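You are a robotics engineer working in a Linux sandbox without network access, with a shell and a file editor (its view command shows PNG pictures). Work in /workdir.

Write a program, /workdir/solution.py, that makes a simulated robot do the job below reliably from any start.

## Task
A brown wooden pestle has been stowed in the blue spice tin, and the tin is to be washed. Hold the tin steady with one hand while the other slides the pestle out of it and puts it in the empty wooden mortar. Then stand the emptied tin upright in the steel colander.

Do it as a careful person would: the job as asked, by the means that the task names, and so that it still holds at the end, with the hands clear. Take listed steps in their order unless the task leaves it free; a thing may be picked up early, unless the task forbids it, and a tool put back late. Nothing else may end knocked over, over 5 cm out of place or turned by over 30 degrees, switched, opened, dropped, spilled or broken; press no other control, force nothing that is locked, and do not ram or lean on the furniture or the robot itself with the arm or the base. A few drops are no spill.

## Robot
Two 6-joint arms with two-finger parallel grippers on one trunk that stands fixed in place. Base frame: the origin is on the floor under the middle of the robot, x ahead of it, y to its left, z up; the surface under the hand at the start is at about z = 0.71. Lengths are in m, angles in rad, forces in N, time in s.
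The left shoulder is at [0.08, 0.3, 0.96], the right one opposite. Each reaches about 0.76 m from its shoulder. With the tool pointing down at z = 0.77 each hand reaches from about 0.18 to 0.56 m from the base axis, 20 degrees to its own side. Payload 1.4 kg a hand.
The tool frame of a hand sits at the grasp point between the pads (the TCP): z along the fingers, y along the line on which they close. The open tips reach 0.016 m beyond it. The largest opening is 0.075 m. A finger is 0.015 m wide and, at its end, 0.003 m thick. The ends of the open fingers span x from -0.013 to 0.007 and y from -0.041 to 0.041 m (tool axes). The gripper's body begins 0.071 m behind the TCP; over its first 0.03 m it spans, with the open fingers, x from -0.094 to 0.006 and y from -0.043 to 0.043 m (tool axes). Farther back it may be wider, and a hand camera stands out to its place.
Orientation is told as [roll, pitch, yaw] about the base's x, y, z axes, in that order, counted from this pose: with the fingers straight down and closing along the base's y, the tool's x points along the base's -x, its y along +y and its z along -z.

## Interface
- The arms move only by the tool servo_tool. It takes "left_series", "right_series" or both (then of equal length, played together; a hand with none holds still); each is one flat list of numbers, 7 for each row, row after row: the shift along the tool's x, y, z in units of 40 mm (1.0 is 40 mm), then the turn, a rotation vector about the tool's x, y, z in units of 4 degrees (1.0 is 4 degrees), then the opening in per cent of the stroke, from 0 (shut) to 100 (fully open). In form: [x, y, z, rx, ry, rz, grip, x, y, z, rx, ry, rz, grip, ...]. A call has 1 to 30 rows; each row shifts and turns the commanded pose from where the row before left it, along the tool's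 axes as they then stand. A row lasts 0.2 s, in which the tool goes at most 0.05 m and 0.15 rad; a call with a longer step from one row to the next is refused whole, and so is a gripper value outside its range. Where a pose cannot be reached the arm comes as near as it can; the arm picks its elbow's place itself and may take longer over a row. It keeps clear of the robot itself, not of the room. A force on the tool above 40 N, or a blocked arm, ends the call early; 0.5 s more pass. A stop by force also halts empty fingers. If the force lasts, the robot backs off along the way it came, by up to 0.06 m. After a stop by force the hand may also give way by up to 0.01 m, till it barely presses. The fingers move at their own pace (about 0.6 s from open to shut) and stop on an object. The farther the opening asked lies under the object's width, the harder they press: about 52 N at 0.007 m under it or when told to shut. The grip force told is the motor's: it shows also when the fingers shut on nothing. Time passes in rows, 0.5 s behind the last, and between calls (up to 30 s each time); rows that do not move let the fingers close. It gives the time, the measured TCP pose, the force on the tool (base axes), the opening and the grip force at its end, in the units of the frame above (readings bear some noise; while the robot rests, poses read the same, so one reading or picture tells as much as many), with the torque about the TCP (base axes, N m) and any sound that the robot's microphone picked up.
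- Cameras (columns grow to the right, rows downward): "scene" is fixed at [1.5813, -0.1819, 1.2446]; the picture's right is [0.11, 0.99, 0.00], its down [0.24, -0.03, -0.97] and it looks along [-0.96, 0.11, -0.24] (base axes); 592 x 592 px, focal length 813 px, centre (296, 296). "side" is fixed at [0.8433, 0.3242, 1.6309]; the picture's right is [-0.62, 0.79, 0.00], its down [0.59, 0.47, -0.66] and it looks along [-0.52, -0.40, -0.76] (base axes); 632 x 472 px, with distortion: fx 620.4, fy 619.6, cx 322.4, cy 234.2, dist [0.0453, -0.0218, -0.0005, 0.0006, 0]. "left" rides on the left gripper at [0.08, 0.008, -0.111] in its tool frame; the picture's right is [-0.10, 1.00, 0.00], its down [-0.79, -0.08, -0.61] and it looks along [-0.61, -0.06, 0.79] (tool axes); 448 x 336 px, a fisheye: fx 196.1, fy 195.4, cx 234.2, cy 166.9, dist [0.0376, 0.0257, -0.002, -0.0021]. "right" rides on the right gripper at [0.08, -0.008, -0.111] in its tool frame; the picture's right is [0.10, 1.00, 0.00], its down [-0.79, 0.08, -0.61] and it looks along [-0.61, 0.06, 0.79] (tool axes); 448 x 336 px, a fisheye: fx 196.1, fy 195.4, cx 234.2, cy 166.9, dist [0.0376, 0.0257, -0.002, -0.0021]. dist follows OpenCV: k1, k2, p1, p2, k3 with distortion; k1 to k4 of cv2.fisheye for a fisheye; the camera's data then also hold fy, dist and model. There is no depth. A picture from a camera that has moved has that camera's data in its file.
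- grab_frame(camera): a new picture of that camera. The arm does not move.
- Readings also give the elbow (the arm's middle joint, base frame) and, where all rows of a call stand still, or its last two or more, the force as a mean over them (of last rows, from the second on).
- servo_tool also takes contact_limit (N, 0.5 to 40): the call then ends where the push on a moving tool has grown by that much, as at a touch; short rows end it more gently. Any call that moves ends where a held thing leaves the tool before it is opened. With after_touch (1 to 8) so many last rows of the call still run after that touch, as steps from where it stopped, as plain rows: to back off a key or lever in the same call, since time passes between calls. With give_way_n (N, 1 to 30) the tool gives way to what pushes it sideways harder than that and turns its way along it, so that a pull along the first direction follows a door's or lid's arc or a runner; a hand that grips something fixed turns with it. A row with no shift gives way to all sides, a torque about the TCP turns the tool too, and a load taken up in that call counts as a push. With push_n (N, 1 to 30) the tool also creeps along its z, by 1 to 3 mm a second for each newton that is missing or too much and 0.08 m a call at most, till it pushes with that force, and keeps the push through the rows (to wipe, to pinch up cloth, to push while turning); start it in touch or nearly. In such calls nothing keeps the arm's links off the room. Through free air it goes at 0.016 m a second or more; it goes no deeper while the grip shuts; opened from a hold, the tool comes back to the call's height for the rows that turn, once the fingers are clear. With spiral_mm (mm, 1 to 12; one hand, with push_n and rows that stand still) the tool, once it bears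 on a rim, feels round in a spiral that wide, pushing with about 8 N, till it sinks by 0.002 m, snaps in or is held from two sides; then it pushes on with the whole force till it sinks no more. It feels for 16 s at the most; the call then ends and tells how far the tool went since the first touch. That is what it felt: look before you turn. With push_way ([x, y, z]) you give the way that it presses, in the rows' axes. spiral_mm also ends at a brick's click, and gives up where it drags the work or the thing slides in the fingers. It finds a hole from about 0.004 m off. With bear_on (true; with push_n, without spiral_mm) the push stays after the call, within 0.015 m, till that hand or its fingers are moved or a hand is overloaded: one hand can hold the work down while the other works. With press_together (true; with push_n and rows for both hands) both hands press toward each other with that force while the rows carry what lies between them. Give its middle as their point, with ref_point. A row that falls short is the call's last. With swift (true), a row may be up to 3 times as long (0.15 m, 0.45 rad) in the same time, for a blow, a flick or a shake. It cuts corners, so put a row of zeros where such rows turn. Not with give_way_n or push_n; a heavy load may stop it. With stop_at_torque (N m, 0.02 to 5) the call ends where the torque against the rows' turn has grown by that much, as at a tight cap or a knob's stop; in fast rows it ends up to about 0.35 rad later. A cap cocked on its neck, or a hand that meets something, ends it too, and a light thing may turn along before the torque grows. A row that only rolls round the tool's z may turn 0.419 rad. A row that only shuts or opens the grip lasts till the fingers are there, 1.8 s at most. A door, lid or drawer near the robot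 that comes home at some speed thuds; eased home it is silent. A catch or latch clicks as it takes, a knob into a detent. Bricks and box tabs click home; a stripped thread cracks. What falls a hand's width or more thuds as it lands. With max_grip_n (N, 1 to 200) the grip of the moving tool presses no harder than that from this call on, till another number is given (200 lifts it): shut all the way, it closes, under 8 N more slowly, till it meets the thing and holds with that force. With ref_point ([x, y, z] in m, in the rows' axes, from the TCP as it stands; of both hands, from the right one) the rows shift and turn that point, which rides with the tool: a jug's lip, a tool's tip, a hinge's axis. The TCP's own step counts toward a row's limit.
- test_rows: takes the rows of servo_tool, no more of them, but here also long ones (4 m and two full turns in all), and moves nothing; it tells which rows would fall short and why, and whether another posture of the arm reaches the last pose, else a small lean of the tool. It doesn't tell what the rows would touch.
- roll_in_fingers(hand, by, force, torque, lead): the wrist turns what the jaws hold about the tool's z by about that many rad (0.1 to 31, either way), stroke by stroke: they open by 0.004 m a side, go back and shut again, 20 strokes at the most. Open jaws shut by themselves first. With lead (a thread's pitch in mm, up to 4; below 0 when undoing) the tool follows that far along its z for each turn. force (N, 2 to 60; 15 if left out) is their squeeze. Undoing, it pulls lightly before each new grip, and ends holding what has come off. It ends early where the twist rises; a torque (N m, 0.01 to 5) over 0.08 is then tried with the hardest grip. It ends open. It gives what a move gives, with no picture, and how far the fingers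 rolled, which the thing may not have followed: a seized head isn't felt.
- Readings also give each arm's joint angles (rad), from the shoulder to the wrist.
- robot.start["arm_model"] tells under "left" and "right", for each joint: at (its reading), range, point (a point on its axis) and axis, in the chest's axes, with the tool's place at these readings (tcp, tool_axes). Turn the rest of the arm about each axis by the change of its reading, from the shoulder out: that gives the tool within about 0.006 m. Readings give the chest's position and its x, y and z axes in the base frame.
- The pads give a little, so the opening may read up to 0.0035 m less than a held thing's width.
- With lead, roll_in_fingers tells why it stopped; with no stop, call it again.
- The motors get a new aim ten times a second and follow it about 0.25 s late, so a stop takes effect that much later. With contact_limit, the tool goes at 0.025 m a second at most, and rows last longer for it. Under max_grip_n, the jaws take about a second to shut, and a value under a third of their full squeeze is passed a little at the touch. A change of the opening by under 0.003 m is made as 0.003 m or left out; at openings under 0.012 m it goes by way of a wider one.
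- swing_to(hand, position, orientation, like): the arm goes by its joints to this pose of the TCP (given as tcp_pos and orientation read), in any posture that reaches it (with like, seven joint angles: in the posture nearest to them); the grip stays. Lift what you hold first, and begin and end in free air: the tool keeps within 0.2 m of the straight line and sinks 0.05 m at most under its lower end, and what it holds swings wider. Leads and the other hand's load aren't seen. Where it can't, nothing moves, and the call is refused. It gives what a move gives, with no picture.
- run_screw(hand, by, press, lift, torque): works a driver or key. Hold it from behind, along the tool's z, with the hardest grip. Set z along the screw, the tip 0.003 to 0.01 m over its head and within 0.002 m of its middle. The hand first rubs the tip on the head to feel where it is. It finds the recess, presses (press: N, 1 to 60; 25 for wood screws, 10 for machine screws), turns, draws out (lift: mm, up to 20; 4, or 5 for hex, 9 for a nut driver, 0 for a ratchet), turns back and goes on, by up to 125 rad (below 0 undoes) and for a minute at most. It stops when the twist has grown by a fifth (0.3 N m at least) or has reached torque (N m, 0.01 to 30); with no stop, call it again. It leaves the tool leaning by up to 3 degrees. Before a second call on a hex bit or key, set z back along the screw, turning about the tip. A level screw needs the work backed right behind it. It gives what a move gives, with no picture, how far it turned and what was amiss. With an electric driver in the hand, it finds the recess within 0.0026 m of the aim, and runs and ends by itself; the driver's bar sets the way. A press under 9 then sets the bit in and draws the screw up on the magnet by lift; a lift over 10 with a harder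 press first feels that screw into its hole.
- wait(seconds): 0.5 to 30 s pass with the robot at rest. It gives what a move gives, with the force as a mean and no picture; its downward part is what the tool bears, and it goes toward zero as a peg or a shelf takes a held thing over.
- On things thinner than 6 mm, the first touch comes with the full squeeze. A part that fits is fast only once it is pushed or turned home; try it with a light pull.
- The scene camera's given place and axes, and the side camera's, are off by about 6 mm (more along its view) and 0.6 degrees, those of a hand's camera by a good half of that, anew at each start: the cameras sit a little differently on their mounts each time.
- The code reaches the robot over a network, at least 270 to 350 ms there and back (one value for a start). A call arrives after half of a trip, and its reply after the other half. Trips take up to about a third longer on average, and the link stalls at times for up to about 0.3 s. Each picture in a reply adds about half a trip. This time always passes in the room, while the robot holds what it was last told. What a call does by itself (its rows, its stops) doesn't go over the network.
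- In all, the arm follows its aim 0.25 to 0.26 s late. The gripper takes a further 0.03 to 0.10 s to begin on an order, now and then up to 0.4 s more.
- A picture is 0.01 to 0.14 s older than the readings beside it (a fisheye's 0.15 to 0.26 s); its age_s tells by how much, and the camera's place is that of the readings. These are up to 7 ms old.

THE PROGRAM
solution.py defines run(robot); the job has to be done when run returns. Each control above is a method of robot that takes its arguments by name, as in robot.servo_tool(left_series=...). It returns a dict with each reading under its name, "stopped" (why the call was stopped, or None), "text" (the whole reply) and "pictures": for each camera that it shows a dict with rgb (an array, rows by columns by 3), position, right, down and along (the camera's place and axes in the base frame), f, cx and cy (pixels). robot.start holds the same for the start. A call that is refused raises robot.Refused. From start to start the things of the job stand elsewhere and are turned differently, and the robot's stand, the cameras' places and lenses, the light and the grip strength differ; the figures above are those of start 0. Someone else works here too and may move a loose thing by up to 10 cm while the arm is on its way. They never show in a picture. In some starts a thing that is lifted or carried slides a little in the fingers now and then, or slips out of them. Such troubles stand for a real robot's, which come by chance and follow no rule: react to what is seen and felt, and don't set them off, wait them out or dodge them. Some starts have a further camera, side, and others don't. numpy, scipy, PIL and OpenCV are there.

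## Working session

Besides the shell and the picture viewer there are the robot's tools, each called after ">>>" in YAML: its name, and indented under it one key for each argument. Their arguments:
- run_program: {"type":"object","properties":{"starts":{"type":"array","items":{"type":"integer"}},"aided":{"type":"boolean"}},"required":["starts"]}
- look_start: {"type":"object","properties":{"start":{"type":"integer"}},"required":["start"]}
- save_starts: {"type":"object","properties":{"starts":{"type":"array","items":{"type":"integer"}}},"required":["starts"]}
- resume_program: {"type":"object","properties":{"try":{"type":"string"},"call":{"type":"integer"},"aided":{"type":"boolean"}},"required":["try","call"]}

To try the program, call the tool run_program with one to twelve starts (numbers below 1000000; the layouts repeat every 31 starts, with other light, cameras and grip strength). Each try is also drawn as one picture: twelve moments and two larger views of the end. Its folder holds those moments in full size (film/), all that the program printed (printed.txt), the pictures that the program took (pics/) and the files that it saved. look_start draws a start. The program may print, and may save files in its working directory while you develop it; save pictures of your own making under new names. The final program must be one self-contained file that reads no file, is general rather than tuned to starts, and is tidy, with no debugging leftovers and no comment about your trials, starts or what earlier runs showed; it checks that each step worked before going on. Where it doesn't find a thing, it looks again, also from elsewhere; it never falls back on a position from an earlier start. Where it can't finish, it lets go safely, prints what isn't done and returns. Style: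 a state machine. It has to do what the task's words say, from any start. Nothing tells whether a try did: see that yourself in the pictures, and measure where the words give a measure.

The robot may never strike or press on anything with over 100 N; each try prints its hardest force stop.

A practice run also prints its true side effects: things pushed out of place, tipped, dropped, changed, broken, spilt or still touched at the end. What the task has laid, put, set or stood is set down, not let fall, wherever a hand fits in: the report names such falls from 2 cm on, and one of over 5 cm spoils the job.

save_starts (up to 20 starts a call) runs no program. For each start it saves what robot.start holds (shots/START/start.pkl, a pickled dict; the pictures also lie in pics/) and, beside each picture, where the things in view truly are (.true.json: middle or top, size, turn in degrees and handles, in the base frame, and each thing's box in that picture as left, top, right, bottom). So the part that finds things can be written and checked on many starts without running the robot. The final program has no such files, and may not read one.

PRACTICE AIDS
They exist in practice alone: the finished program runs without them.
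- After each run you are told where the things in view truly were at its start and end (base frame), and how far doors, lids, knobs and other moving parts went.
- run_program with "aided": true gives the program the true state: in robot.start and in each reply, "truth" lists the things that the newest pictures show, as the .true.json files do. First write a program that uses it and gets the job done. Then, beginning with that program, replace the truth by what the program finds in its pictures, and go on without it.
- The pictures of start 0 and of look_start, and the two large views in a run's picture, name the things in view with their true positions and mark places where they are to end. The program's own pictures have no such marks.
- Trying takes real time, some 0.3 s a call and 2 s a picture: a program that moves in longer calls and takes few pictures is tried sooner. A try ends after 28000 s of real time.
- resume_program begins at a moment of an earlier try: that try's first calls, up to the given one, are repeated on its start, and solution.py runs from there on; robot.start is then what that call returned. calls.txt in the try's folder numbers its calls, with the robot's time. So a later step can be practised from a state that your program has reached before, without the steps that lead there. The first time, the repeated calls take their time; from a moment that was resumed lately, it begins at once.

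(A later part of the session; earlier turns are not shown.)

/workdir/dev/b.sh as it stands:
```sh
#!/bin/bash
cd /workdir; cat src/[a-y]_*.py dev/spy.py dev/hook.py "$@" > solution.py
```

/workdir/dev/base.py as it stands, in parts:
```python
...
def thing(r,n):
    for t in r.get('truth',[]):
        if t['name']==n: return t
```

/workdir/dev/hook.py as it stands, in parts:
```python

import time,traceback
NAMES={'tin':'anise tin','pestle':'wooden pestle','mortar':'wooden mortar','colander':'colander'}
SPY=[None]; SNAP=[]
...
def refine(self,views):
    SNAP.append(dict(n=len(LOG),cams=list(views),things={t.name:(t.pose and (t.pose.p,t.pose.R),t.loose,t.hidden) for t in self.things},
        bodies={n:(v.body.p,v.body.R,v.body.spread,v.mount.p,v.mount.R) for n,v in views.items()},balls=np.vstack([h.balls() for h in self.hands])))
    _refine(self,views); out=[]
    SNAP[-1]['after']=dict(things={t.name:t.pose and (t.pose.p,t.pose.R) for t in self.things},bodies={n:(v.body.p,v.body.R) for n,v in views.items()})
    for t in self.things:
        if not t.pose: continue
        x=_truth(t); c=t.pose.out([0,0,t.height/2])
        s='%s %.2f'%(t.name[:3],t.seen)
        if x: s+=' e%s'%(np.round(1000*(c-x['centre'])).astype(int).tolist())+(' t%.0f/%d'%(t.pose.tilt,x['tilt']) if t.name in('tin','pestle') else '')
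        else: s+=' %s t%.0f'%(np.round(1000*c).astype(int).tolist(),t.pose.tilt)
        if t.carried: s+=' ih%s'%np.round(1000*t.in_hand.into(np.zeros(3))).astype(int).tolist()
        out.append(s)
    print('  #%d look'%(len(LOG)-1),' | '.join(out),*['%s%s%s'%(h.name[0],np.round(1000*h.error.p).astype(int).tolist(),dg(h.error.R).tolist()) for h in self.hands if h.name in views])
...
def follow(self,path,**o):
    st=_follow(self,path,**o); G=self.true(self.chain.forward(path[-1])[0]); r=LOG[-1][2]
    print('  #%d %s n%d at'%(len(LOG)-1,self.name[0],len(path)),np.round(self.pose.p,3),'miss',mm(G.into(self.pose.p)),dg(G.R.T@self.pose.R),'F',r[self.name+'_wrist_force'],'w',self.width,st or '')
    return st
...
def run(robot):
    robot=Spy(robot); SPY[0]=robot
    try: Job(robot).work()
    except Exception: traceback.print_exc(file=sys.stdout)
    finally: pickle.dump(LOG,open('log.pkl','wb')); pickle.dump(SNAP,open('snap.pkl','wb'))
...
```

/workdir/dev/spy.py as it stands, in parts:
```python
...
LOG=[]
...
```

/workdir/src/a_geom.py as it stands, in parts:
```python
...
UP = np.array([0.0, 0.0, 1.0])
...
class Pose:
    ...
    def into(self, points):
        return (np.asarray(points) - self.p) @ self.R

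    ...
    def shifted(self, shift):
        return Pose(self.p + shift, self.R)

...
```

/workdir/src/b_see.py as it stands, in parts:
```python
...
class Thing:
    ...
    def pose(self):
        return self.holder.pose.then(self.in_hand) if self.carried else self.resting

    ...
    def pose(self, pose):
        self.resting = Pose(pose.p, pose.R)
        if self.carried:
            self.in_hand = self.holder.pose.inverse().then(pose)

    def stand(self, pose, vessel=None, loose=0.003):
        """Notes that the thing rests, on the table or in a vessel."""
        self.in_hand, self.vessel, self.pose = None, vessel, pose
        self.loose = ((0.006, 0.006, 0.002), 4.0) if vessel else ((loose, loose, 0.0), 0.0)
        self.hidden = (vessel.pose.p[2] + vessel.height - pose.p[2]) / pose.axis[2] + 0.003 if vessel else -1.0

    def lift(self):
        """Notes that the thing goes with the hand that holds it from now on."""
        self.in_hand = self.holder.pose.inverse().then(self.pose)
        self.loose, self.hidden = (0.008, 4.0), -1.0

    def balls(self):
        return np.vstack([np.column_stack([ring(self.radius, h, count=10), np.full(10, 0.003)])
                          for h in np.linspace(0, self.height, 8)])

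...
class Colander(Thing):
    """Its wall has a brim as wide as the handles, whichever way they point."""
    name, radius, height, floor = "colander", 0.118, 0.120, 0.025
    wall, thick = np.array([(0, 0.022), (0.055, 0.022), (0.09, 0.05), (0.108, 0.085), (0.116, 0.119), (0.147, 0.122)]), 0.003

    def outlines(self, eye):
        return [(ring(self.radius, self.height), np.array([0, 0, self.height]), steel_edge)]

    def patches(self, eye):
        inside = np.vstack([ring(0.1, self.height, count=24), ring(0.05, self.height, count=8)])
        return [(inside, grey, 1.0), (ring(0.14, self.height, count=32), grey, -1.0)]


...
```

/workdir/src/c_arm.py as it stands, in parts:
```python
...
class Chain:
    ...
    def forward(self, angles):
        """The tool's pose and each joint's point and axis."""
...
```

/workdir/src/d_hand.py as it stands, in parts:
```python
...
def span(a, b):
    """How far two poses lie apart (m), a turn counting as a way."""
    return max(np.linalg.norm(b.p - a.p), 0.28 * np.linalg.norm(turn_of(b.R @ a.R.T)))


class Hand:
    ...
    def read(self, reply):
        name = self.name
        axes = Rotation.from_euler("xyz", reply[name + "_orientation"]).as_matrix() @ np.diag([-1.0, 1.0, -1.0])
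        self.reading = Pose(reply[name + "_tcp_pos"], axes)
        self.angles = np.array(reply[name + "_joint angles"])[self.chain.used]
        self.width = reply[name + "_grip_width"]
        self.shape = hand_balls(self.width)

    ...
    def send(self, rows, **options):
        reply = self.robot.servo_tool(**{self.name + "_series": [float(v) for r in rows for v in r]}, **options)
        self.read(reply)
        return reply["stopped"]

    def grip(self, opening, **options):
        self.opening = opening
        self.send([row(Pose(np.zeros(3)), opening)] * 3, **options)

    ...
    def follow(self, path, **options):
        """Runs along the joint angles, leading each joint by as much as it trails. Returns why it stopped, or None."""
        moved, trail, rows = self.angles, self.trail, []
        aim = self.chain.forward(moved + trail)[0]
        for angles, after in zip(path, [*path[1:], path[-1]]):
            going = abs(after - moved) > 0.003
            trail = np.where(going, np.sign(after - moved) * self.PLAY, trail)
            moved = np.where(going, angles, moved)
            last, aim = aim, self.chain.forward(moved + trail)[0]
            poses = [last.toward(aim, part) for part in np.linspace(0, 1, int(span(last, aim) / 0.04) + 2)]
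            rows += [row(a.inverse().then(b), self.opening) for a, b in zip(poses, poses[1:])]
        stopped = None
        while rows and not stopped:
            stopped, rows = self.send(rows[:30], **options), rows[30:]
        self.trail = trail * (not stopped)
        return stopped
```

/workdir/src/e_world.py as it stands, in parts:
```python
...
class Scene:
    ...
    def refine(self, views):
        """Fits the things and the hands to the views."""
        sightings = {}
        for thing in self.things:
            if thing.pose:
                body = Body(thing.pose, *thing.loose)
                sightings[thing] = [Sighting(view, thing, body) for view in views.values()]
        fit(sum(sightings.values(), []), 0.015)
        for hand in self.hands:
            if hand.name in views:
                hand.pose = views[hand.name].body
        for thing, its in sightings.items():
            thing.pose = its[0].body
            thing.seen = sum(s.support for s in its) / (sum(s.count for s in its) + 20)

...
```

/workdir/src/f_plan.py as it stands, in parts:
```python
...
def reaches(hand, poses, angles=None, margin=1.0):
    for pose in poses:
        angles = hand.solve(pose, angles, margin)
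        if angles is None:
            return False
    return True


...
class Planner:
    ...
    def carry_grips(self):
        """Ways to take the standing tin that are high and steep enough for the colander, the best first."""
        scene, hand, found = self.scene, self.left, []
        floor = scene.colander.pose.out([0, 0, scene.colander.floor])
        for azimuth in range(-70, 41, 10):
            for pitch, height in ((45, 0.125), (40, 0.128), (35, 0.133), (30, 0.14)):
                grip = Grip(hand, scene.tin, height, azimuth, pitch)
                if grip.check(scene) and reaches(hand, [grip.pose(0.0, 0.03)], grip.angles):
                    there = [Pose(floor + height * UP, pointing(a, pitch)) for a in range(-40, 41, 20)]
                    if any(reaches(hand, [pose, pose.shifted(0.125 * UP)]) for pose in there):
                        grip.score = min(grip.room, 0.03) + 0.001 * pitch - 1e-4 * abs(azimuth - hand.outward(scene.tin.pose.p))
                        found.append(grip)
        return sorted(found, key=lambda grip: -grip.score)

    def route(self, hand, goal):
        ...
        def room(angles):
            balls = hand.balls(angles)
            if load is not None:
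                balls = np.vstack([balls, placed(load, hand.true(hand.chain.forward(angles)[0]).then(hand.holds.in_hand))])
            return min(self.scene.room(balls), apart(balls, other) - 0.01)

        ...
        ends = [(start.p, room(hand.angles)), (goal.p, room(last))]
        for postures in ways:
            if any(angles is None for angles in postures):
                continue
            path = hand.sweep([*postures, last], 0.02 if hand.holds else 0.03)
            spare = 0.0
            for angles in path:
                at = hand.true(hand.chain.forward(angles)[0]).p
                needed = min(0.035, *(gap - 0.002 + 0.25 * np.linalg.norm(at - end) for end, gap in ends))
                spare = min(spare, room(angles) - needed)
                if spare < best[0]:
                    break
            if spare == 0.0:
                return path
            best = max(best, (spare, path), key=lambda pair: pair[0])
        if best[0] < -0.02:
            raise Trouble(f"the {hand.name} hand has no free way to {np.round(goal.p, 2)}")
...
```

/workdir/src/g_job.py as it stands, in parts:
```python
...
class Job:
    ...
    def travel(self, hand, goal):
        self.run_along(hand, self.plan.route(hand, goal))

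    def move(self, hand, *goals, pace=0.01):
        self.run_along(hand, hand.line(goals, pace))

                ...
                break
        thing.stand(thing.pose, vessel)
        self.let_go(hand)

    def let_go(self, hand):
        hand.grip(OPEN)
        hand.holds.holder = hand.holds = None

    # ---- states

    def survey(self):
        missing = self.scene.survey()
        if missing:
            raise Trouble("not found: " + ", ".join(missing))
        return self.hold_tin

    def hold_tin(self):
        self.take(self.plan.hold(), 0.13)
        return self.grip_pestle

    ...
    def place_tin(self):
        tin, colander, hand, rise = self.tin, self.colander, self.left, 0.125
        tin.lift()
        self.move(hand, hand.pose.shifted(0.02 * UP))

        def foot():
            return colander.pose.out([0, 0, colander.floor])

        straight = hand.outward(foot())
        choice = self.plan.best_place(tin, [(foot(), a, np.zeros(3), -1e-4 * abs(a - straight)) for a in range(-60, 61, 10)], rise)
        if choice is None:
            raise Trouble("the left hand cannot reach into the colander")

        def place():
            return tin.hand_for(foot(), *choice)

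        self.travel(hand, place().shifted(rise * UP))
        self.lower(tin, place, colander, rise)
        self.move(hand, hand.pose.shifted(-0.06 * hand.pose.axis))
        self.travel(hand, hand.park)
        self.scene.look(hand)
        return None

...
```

View /workdir/runs/009_start2/film.png

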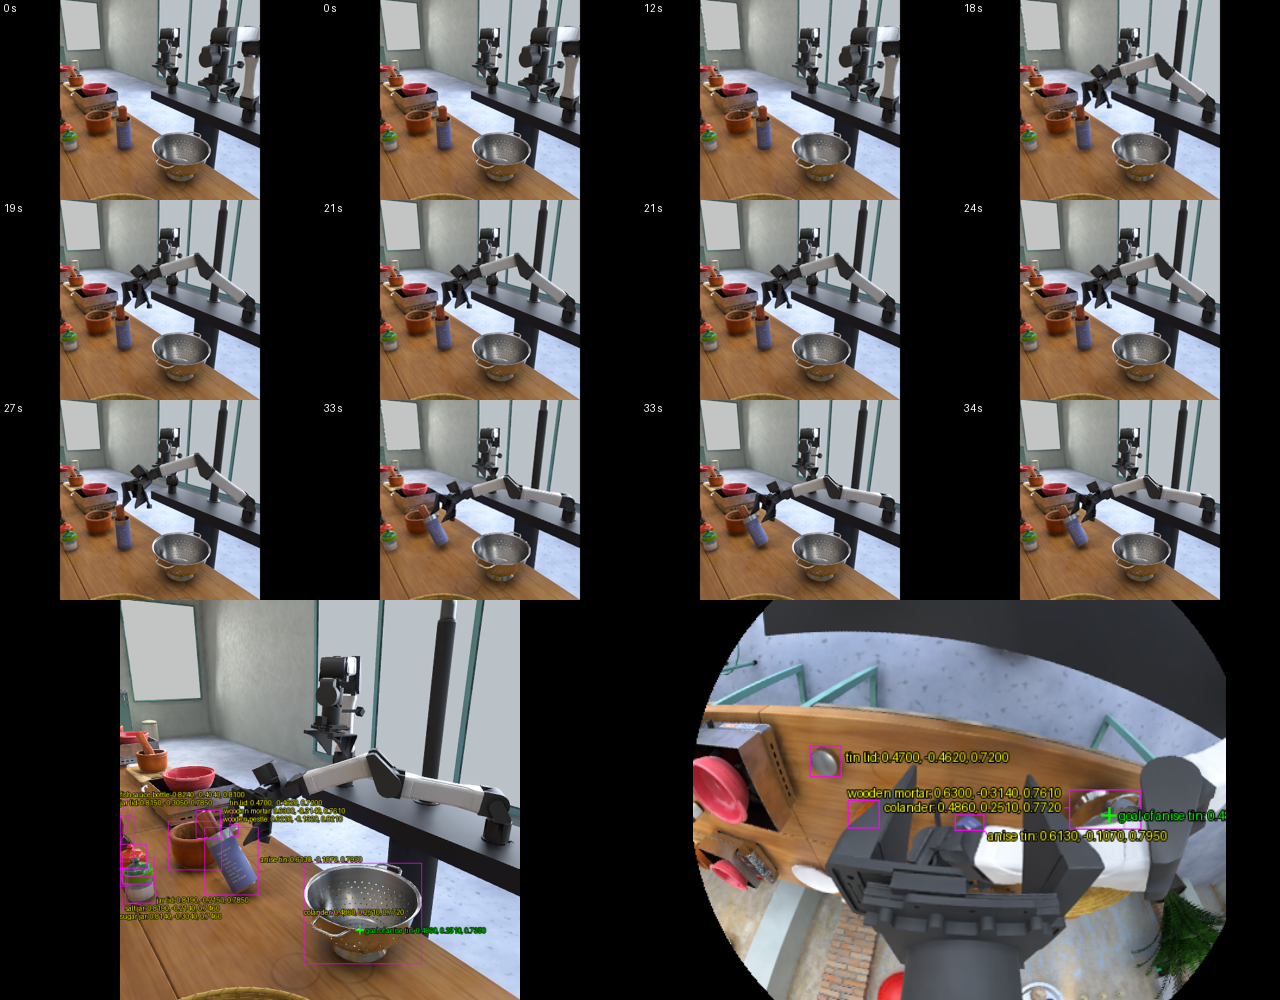

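```bash
cd /workdir; cat > dev/sub.py <<'E'
def sub(f,*pairs):
    f='/workdir/src/'+f; s=open(f).read()
    for a,b in pairs:
        assert s.count(a)>=1,(f,a)
        s=s.replace(a,b)
    open(f,'w').write(s)
def between(f,a,b,new):
    f='/workdir/src/'+f; s=open(f).read(); i=s.index(a); j=s.index(b,i) if b else len(s)
    open(f,'w').write(s[:i]+new+s[j:])
E
cd dev; python3 - <<'E'
from sub import *
sub('d_hand.py',('''        return reply["stopped"]
''','''        return reply["stopped"] or next((text for key, text in reply.items() if "out of reach" in key), None)
'''),('''        self.trail = trail * (not stopped)
        return stopped''','''        self.trail = trail * (not stopped)
        if not stopped and span(self.reading, self.chain.forward(path[-1])[0]) > 0.035:
            return "it did not get there"
        return stopped'''))
sub('b_see.py',('''        self.hidden = (vessel.pose.p[2] + vessel.height - pose.p[2]) / pose.axis[2] + 0.003 if vessel else -1.0
''',''),("self.loose, self.hidden = (0.008, 4.0), -1.0","self.loose = 0.008, 4.0"),("0.120, 0.025","0.120, 0.022"),
('''    def balls(self):
        return np.vstack([np.column_stack([ring''','''    def covers(self, pose):
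        """Up to what height this vessel hides a thing at that pose; below 0 if the thing is not in it."""
        foot, axis = self.pose.into(pose.p), pose.axis @ self.pose.R
        if np.hypot(foot[0], foot[1]) < self.radius and -0.01 < foot[2] < self.height + 0.01 and axis[2] > 0.3:
            return (self.height - foot[2]) / axis[2] + 0.012
        return -1.0

    def balls(self):
        return np.vstack([np.column_stack([ring'''))
sub('e_world.py',('''            if thing.pose:
                body''','''            if thing.pose:
                thing.hidden = max(each.covers(thing.pose) for each in self.things if each.radius > thing.radius) if thing.radius < 0.1 else -1.0
                body'''))
sub('f_plan.py',("0.25 * np.linalg.norm(at - end)","0.35 * np.linalg.norm(at - end)"))
sub('g_job.py',('''    def hold_tin(self):
''','''    def hold_tin(self):
        self.withdraw(self.right)
'''),('''    # ---- states
''','''    def withdraw(self, hand):
        """Takes an empty hand back from whatever is between its fingers, and out of the way."""
        if span(hand.pose, hand.park) < 0.03:
            return
        if self.scene.room(hand.balls()) < 0.035:
            back = hand.pose.shifted(-0.055 * hand.pose.axis)
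            ways = [back, back.shifted(0.03 * UP), hand.pose.shifted(0.06 * UP)]
            self.move(hand, *[way for way in ways if reaches(hand, [way], hand.angles, 0.2)][:1])
        self.travel(hand, hand.park)

    # ---- states
'''),("hand.pose.shifted(0.02 * UP)","hand.pose.shifted(0.035 * UP)"),
('''        self.move(hand, hand.pose.shifted(-0.06 * hand.pose.axis))
        self.travel(hand, hand.park)
''','''        self.withdraw(hand)
'''))
sub('f_plan.py',("grip.pose(0.0, 0.03)], grip.angles","grip.pose(0.0, 0.035)], grip.angles"))
s=open('hook.py').read()
s=s.replace("import time,traceback\n","import time,traceback,builtins\nTRACE=open('trace.txt','w')\ndef print(*a,**k):\n    builtins.print(*a,file=TRACE,flush=True)\n    if not str(a[0]).startswith((' ','STATE')): builtins.print(*a)\n")
s=s.replace("except Exception: traceback.print_exc(file=sys.stdout)","except Trouble as e: print('TROUBLE #%d'%(len(LOG)-1),e)\n    except Exception: print(traceback.format_exc()[-700:])")
s=s.replace("if x: s+=","if x: s+=").replace("print('  #%d %s n%d at'","print('  #%d %s n%d at'")
open('hook.py','w').write(s)
E
./b.sh
```

```text
(no output)
```

>>> run_program:
  starts: [2,6,3,4,5,7,9,11,12,13,14,17]
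  aided: true

```text
start 2: the program ran to its end; ended at 71 s after 61 calls; force stops 0; side effects: caddy is still touched; pestle is still touched; picture: runs/010_start2/film.png
truly, at the start (base frame, m): anise tin middle [0.59, -0.062, 0.79], turned -90.0 degrees; wooden pestle middle [0.59, -0.062, 0.826], turned -90.0 degrees; wooden mortar middle [0.63, -0.314, 0.761], turned -4.0 degrees; colander middle [0.486, 0.251, 0.772], turned -161.0 degrees
truly, at the end (base frame, m): anise tin middle [0.591, -0.064, 0.79], turned -90.0 degrees; wooden pestle middle [0.58, -0.086, 1.0], turned -92.0 degrees; wooden mortar middle [0.63, -0.314, 0.761], turned -4.0 degrees; colander middle [0.486, 0.251, 0.772], turned -161.0 degrees; jar lid middle [0.819, -0.215, 0.785], turned -80.0 degrees; salt jar middle [0.819, -0.214, 0.746], turned -80.0 degrees; jar lid middle [0.815, -0.305, 0.785], turned -20.0 degrees; sugar jar middle [0.814, -0.304, 0.746], turned -20.0 degrees; fish sauce bottle middle [0.824, -0.404, 0.81], turned -90.0 degrees; tin lid middle [0.47, -0.462, 0.72], turned -90.0 degrees; bottle cap middle [0.824, -0.404, 0.902], turned -90.0 degrees
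TROUBLE #61 the right hand has no free way to [ 0.55 -0.38  1.02]

start 6: the program ran to its end; ended at 159 s after 136 calls; force stops 0; side effects: none; picture: runs/010_start6/film.png
truly, at the start (base frame, m): anise tin middle [0.54, -0.093, 0.79], turned -90.0 degrees; wooden pestle middle [0.54, -0.093, 0.826], turned -90.0 degrees; wooden mortar middle [0.506, -0.252, 0.761], turned 2.0 degrees; colander middle [0.452, 0.215, 0.772], turned -68.0 degrees
truly, at the end (base frame, m): anise tin middle [0.455, 0.215, 0.812], turned -64.0 degrees; wooden pestle middle [0.475, -0.267, 0.817], turned -68.0 degrees; wooden mortar middle [0.506, -0.252, 0.761], turned 2.0 degrees; colander middle [0.452, 0.215, 0.772], turned -68.0 degrees; tin lid middle [0.42, -0.493, 0.72], turned -90.0 degrees

start 3: the program ran to its end; ended at 164 s after 127 calls; force stops 0; side effects: none; picture: runs/010_start3/film.png
truly, at the start (base frame, m): anise tin middle [0.662, -0.05, 0.79], turned -90.0 degrees; wooden pestle middle [0.662, -0.05, 0.826], turned -90.0 degrees; wooden mortar middle [0.591, -0.285, 0.761], turned 0.0 degrees; colander middle [0.622, 0.18, 0.772], turned -90.0 degrees; tin lid middle [0.542, -0.45, 0.72], turned -90.0 degrees
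truly, at the end (base frame, m): anise tin middle [0.624, 0.182, 0.812], turned -77.0 degrees; wooden pestle middle [0.557, -0.279, 0.818], turned -153.0 degrees; wooden mortar middle [0.591, -0.285, 0.761], turned 0.0 degrees; colander middle [0.622, 0.18, 0.772], turned -90.0 degrees; tin lid middle [0.542, -0.45, 0.72], turned -90.0 degrees
truly, parts that move: cartridge cover turns from 0 (shut) to 100 (open) degrees: -0 at the start, -0 to -0 on the way, -0 at the end

start 4: the program ran to its end; ended at 59 s after 46 calls; force stops 0; side effects: caddy is still touched; picture: runs/010_start4/film.png
truly, at the start (base frame, m): anise tin middle [0.56, 0.0, 0.79], turned -90.0 degrees; wooden pestle middle [0.56, 0.0, 0.826], turned -90.0 degrees; wooden mortar middle [0.601, -0.299, 0.761], turned -128.0 degrees; colander middle [0.477, 0.236, 0.772], turned 104.0 degrees; tin lid middle [0.44, -0.4, 0.72], turned -90.0 degrees; bottle cap middle [0.793, -0.342, 0.902], turned -90.0 degrees; jar lid middle [0.784, -0.242, 0.785], turned -20.0 degrees; fish sauce bottle middle [0.793, -0.342, 0.81], turned -90.0 degrees; sugar jar middle [0.783, -0.242, 0.746], turned -20.0 degrees; jar lid middle [0.788, -0.153, 0.785], turned -80.0 degrees; wind guard middle [0.5, -0.715, 0.809], turned -90.0 degrees; salt jar middle [0.788, -0.152, 0.746], turned -80.0 degrees; clay pot middle [0.495, -0.735, 0.844], turned -115.0 degrees
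truly, at the end (base frame, m): anise tin middle [0.56, 0.001, 0.79], turned -90.0 degrees; wooden pestle middle [0.56, 0.001, 0.826], turned -90.0 degrees; wooden mortar middle [0.601, -0.299, 0.761], turned -128.0 degrees; colander middle [0.477, 0.236, 0.772], turned 104.0 degrees; jar lid middle [0.788, -0.153, 0.785], turned -80.0 degrees; salt jar middle [0.788, -0.152, 0.746], turned -80.0 degrees; jar lid middle [0.784, -0.242, 0.785], turned -20.0 degrees; sugar jar middle [0.783, -0.242, 0.746], turned -20.0 degrees; bottle cap middle [0.793, -0.342, 0.902], turned -90.0 degrees; fish sauce bottle middle [0.793, -0.342, 0.81], turned -90.0 degrees; tin lid middle [0.44, -0.4, 0.72], turned -90.0 degrees
TROUBLE #46 the right hand was stopped: row 2 (row 2: the arm would meet the other arm; short by 0.009 m and 0.0 rad)

start 5: the program ran to its end; ended at 89 s after 81 calls; force stops 0; side effects: caddy is still touched; pestle is still touched; picture: runs/010_start5/film.png
truly, at the start (base frame, m): anise tin middle [0.63, 0.0, 0.79], turned -90.0 degrees; wooden pestle middle [0.63, 0.0, 0.826], turned -90.0 degrees; wooden mortar middle [0.613, -0.217, 0.761], turned 99.0 degrees; colander middle [0.488, 0.232, 0.772], turned 2.0 degrees; tin lid middle [0.51, -0.4, 0.72], turned -90.0 degrees; wind guard middle [0.5, -0.715, 0.809], turned -90.0 degrees; clay pot middle [0.495, -0.735, 0.844], turned -115.0 degrees
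truly, at the end (base frame, m): anise tin middle [0.63, 0.0, 0.79], turned -91.0 degrees; wooden pestle middle [0.57, -0.216, 0.852], turned -134.0 degrees; wooden mortar middle [0.613, -0.217, 0.761], turned 99.0 degrees; colander middle [0.488, 0.232, 0.772], turned 2.0 degrees; tin lid middle [0.51, -0.4, 0.72], turned -90.0 degrees; jar lid middle [0.859, -0.153, 0.785], turned -80.0 degrees; salt jar middle [0.859, -0.152, 0.746], turned -80.0 degrees; jar lid middle [0.855, -0.242, 0.785], turned -20.0 degrees; sugar jar middle [0.854, -0.242, 0.746], turned -20.0 degrees; bottle cap middle [0.864, -0.342, 0.902], turned -90.0 degrees; fish sauce bottle middle [0.864, -0.342, 0.81], turned -90.0 degrees
TROUBLE #81 the right hand cannot reach [ 0.5  -0.22  0.89]

start 7: the program ran to its end; ended at 71 s after 54 calls; force stops 0; side effects: caddy is still touched; picture: runs/010_start7/film.png
truly, at the start (base frame, m): anise tin middle [0.636, 0.0, 0.79], turned -90.0 degrees; wooden pestle middle [0.636, 0.0, 0.826], turned -90.0 degrees; wooden mortar middle [0.492, -0.195, 0.761], turned 126.0 degrees; colander middle [0.499, 0.331, 0.772], turned 136.0 degrees; tin lid middle [0.516, -0.4, 0.72], turned -90.0 degrees; wind guard middle [0.5, -0.715, 0.809], turned -90.0 degrees; clay pot middle [0.495, -0.735, 0.844], turned -115.0 degrees
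truly, at the end (base frame, m): anise tin middle [0.636, 0.0, 0.79], turned -90.0 degrees; wooden pestle middle [0.636, 0.0, 0.826], turned -90.0 degrees; wooden mortar middle [0.492, -0.195, 0.761], turned 126.0 degrees; colander middle [0.499, 0.331, 0.772], turned 136.0 degrees; jar lid middle [0.865, -0.153, 0.785], turned -80.0 degrees; salt jar middle [0.865, -0.152, 0.746], turned -80.0 degrees; jar lid middle [0.861, -0.242, 0.785], turned -20.0 degrees; sugar jar middle [0.86, -0.242, 0.746], turned -20.0 degrees; bottle cap middle [0.87, -0.342, 0.902], turned -90.0 degrees; fish sauce bottle middle [0.87, -0.342, 0.81], turned -90.0 degrees; tin lid middle [0.516, -0.4, 0.72], turned -90.0 degrees
TROUBLE #54 the right hand was stopped: row 2 (row 2: the arm would meet the other arm; short by 0.006 m and 0.0 rad)

start 9: the program ran to its end; ended at 56 s after 51 calls; force stops 0; side effects: caddy is still touched; picture: runs/010_start9/film.png
truly, at the start (base frame, m): anise tin middle [0.676, 0.0, 0.79], turned -90.0 degrees; wooden pestle middle [0.676, 0.0, 0.826], turned -90.0 degrees; wooden mortar middle [0.723, -0.307, 0.761], turned 179.0 degrees; colander middle [0.594, 0.256, 0.772], turned -81.0 degrees; tin lid middle [0.556, -0.4, 0.72], turned -90.0 degrees; wind guard middle [0.5, -0.715, 0.809], turned -90.0 degrees; clay pot middle [0.495, -0.735, 0.844], turned -115.0 degrees
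truly, at the end (base frame, m): anise tin middle [0.676, 0.0, 0.79], turned -90.0 degrees; wooden pestle middle [0.676, 0.0, 0.826], turned -90.0 degrees; wooden mortar middle [0.723, -0.307, 0.761], turned 179.0 degrees; colander middle [0.594, 0.256, 0.772], turned -81.0 degrees; jar lid middle [0.905, -0.153, 0.785], turned -80.0 degrees; salt jar middle [0.905, -0.152, 0.746], turned -80.0 degrees; jar lid middle [0.901, -0.242, 0.785], turned -20.0 degrees; sugar jar middle [0.9, -0.242, 0.746], turned -20.0 degrees; bottle cap middle [0.91, -0.342, 0.902], turned -90.0 degrees; fish sauce bottle middle [0.91, -0.342, 0.81], turned -90.0 degrees; wind guard middle [1.092, -0.04, 0.809], turned 90.0 degrees; clay pot middle [1.092, -0.018, 0.844], turned 60.0 degrees; tin lid middle [0.556, -0.4, 0.72], turned -90.0 degrees; gas stove middle [1.093, 0.008, 0.76], turned 90.0 degrees; cartridge cover middle [1.082, 0.146, 0.789], turned to -0.0 degrees (shut 0.0, open 100.0)
truly, parts that move: cartridge cover turns from 0 (shut) to 100 (open) degrees: -0 at the start, -0 to -0 on the way, -0 at the end
TROUBLE #51 the right hand was stopped: row 1 (row 1: the arm would meet the other arm; short by 0.008 m and 0.0 rad)

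start 11: the program ran to its end; ended at 71 s after 57 calls; force stops 0; side effects: caddy is still touched; pestle is still touched; picture: runs/010_start11/film.png
truly, at the start (base frame, m): anise tin middle [0.54, -0.024, 0.79], turned -90.0 degrees; wooden pestle middle [0.54, -0.024, 0.826], turned -90.0 degrees; wooden mortar middle [0.586, -0.261, 0.761], turned 71.0 degrees; colander middle [0.45, 0.175, 0.772], turned -5.0 degrees
truly, at the end (base frame, m): anise tin middle [0.539, -0.027, 0.79], turned -90.0 degrees; wooden pestle middle [0.526, -0.041, 1.004], turned -89.0 degrees; wooden mortar middle [0.586, -0.261, 0.761], turned 71.0 degrees; colander middle [0.45, 0.175, 0.772], turned -5.0 degrees; jar lid middle [0.769, -0.177, 0.785], turned -80.0 degrees; salt jar middle [0.769, -0.176, 0.746], turned -80.0 degrees; jar lid middle [0.765, -0.266, 0.785], turned -20.0 degrees; sugar jar middle [0.764, -0.266, 0.746], turned -20.0 degrees; fish sauce bottle middle [0.774, -0.366, 0.81], turned -90.0 degrees; bottle cap middle [0.774, -0.366, 0.902], turned -90.0 degrees; tin lid middle [0.42, -0.424, 0.72], turned -90.0 degrees
TROUBLE #57 the right hand has no free way to [ 0.49 -0.32  1.02]

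start 12: the program ran to its end; ended at 177 s after 137 calls; force stops 0; side effects: none; picture: runs/010_start12/film.png
truly, at the start (base frame, m): anise tin middle [0.609, 0.0, 0.79], turned -90.0 degrees; wooden pestle middle [0.609, 0.0, 0.826], turned -90.0 degrees; wooden mortar middle [0.657, -0.336, 0.761], turned -45.0 degrees; colander middle [0.544, 0.359, 0.772], turned -91.0 degrees; tin lid middle [0.489, -0.4, 0.72], turned -90.0 degrees; bottle cap middle [0.843, -0.342, 0.902], turned -90.0 degrees
truly, at the end (base frame, m): anise tin middle [0.544, 0.361, 0.812], turned -57.0 degrees; wooden pestle middle [0.628, -0.318, 0.818], turned -162.0 degrees; wooden mortar middle [0.657, -0.336, 0.761], turned -45.0 degrees; colander middle [0.544, 0.359, 0.772], turned -91.0 degrees; tin lid middle [0.489, -0.4, 0.72], turned -90.0 degrees

start 13: the program ran to its end; ended at 96 s after 82 calls; force stops 0; side effects: caddy is still touched; pestle is still touched; picture: runs/010_start13/film.png
truly, at the start (base frame, m): anise tin middle [0.591, 0.0, 0.79], turned -90.0 degrees; wooden pestle middle [0.591, 0.0, 0.826], turned -90.0 degrees; wooden mortar middle [0.561, -0.197, 0.761], turned 0.0 degrees; colander middle [0.472, 0.251, 0.772], turned -170.0 degrees; tin lid middle [0.471, -0.4, 0.72], turned -90.0 degrees; wind guard middle [0.45, -0.715, 0.809], turned -90.0 degrees; bottle cap middle [0.825, -0.342, 0.902], turned -90.0 degrees; jar lid middle [0.816, -0.242, 0.785], turned -20.0 degrees; clay pot middle [0.445, -0.735, 0.844], turned -115.0 degrees; fish sauce bottle middle [0.825, -0.342, 0.81], turned -90.0 degrees; sugar jar middle [0.815, -0.242, 0.746], turned -20.0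 degrees
truly, at the end (base frame, m): anise tin middle [0.591, 0.0, 0.791], turned -91.0 degrees; wooden pestle middle [0.525, -0.231, 0.846], turned -96.0 degrees; wooden mortar middle [0.561, -0.197, 0.761], turned 0.0 degrees; colander middle [0.472, 0.251, 0.772], turned -170.0 degrees; tin lid middle [0.471, -0.4, 0.72], turned -90.0 degrees; jar lid middle [0.82, -0.153, 0.785], turned -80.0 degrees; salt jar middle [0.82, -0.152, 0.746], turned -80.0 degrees; jar lid middle [0.816, -0.242, 0.785], turned -20.0 degrees; sugar jar middle [0.815, -0.242, 0.746], turned -20.0 degrees; bottle cap middle [0.825, -0.342, 0.902], turned -90.0 degrees; fish sauce bottle middle [0.825, -0.342, 0.81], turned -90.0 degrees
TROUBLE #82 the right hand cannot reach [ 0.48 -0.27  0.88]

start 14: the program ran to its end; ended at 165 s after 127 calls; force stops 0; side effects: none; picture: runs/010_start14/film.png
truly, at the start (base frame, m): anise tin middle [0.507, 0.0, 0.79], turned -90.0 degrees; wooden pestle middle [0.507, 0.0, 0.826], turned -90.0 degrees; wooden mortar middle [0.479, -0.184, 0.761], turned 140.0 degrees; colander middle [0.467, 0.23, 0.772], turned -90.0 degrees; tin lid middle [0.387, -0.4, 0.72], turned -90.0 degrees; bottle cap middle [0.741, -0.342, 0.902], turned -90.0 degrees; jar lid middle [0.732, -0.242, 0.785], turned -20.0 degrees; fish sauce bottle middle [0.741, -0.342, 0.81], turned -90.0 degrees; sugar jar middle [0.731, -0.242, 0.746], turned -20.0 degrees; jar lid middle [0.736, -0.153, 0.785], turned -80.0 degrees; salt jar middle [0.736, -0.152, 0.746], turned -80.0 degrees; wind guard middle [0.5, -0.715, 0.809], turned -90.0 degrees; clay pot middle [0.495, -0.735, 0.844], turned -115.0 degrees
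truly, at the end (base frame, m): anise tin middle [0.464, 0.232, 0.812], turned -79.0 degrees; wooden pestle middle [0.457, -0.211, 0.818], turned -79.0 degrees; wooden mortar middle [0.479, -0.184, 0.761], turned 140.0 degrees; colander middle [0.467, 0.23, 0.772], turned -90.0 degrees; tin lid middle [0.387, -0.4, 0.72], turned -90.0 degrees; bottle cap middle [0.741, -0.342, 0.902], turned -90.0 degrees

start 17: the program ran to its end; ended at 108 s after 85 calls; force stops 0; side effects: none; picture: runs/010_start17/film.png
truly, at the start (base frame, m): anise tin middle [0.501, 0.0, 0.79], turned -90.0 degrees; wooden pestle middle [0.501, 0.0, 0.826], turned -90.0 degrees; wooden mortar middle [0.456, -0.205, 0.761], turned -154.0 degrees; colander middle [0.4, 0.26, 0.772], turned 87.0 degrees; tin lid middle [0.381, -0.4, 0.72], turned -90.0 degrees; bottle cap middle [0.735, -0.342, 0.902], turned -90.0 degrees; jar lid middle [0.726, -0.242, 0.785], turned -20.0 degrees; fish sauce bottle middle [0.735, -0.342, 0.81], turned -90.0 degrees; sugar jar middle [0.725, -0.242, 0.746], turned -20.0 degrees; jar lid middle [0.73, -0.153, 0.785], turned -80.0 degrees; salt jar middle [0.73, -0.152, 0.746], turned -80.0 degrees; wind guard middle [0.45, -0.715, 0.809], turned -90.0 degrees; clay pot middle [0.445, -0.735, 0.844], turned -115.0 degrees
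truly, at the end (base frame, m): anise tin middle [0.501, 0.0, 0.79], turned -93.0 degrees; wooden pestle middle [0.43, -0.228, 0.818], turned -68.0 degrees; wooden mortar middle [0.456, -0.205, 0.761], turned -154.0 degrees; colander middle [0.4, 0.26, 0.772], turned 87.0 degrees; jar lid middle [0.73, -0.153, 0.785], turned -80.0 degrees; salt jar middle [0.73, -0.152, 0.746], turned -80.0 degrees; tin lid middle [0.381, -0.4, 0.72], turned -90.0 degrees; jar lid middle [0.726, -0.242, 0.785], turned -20.0 degrees; sugar jar middle [0.725, -0.242, 0.746], turned -20.0 degrees; fish sauce bottle middle [0.735, -0.342, 0.81], turned -90.0 degrees
TROUBLE #85 the left hand has no free way to [0.47 0.01 0.89]
```

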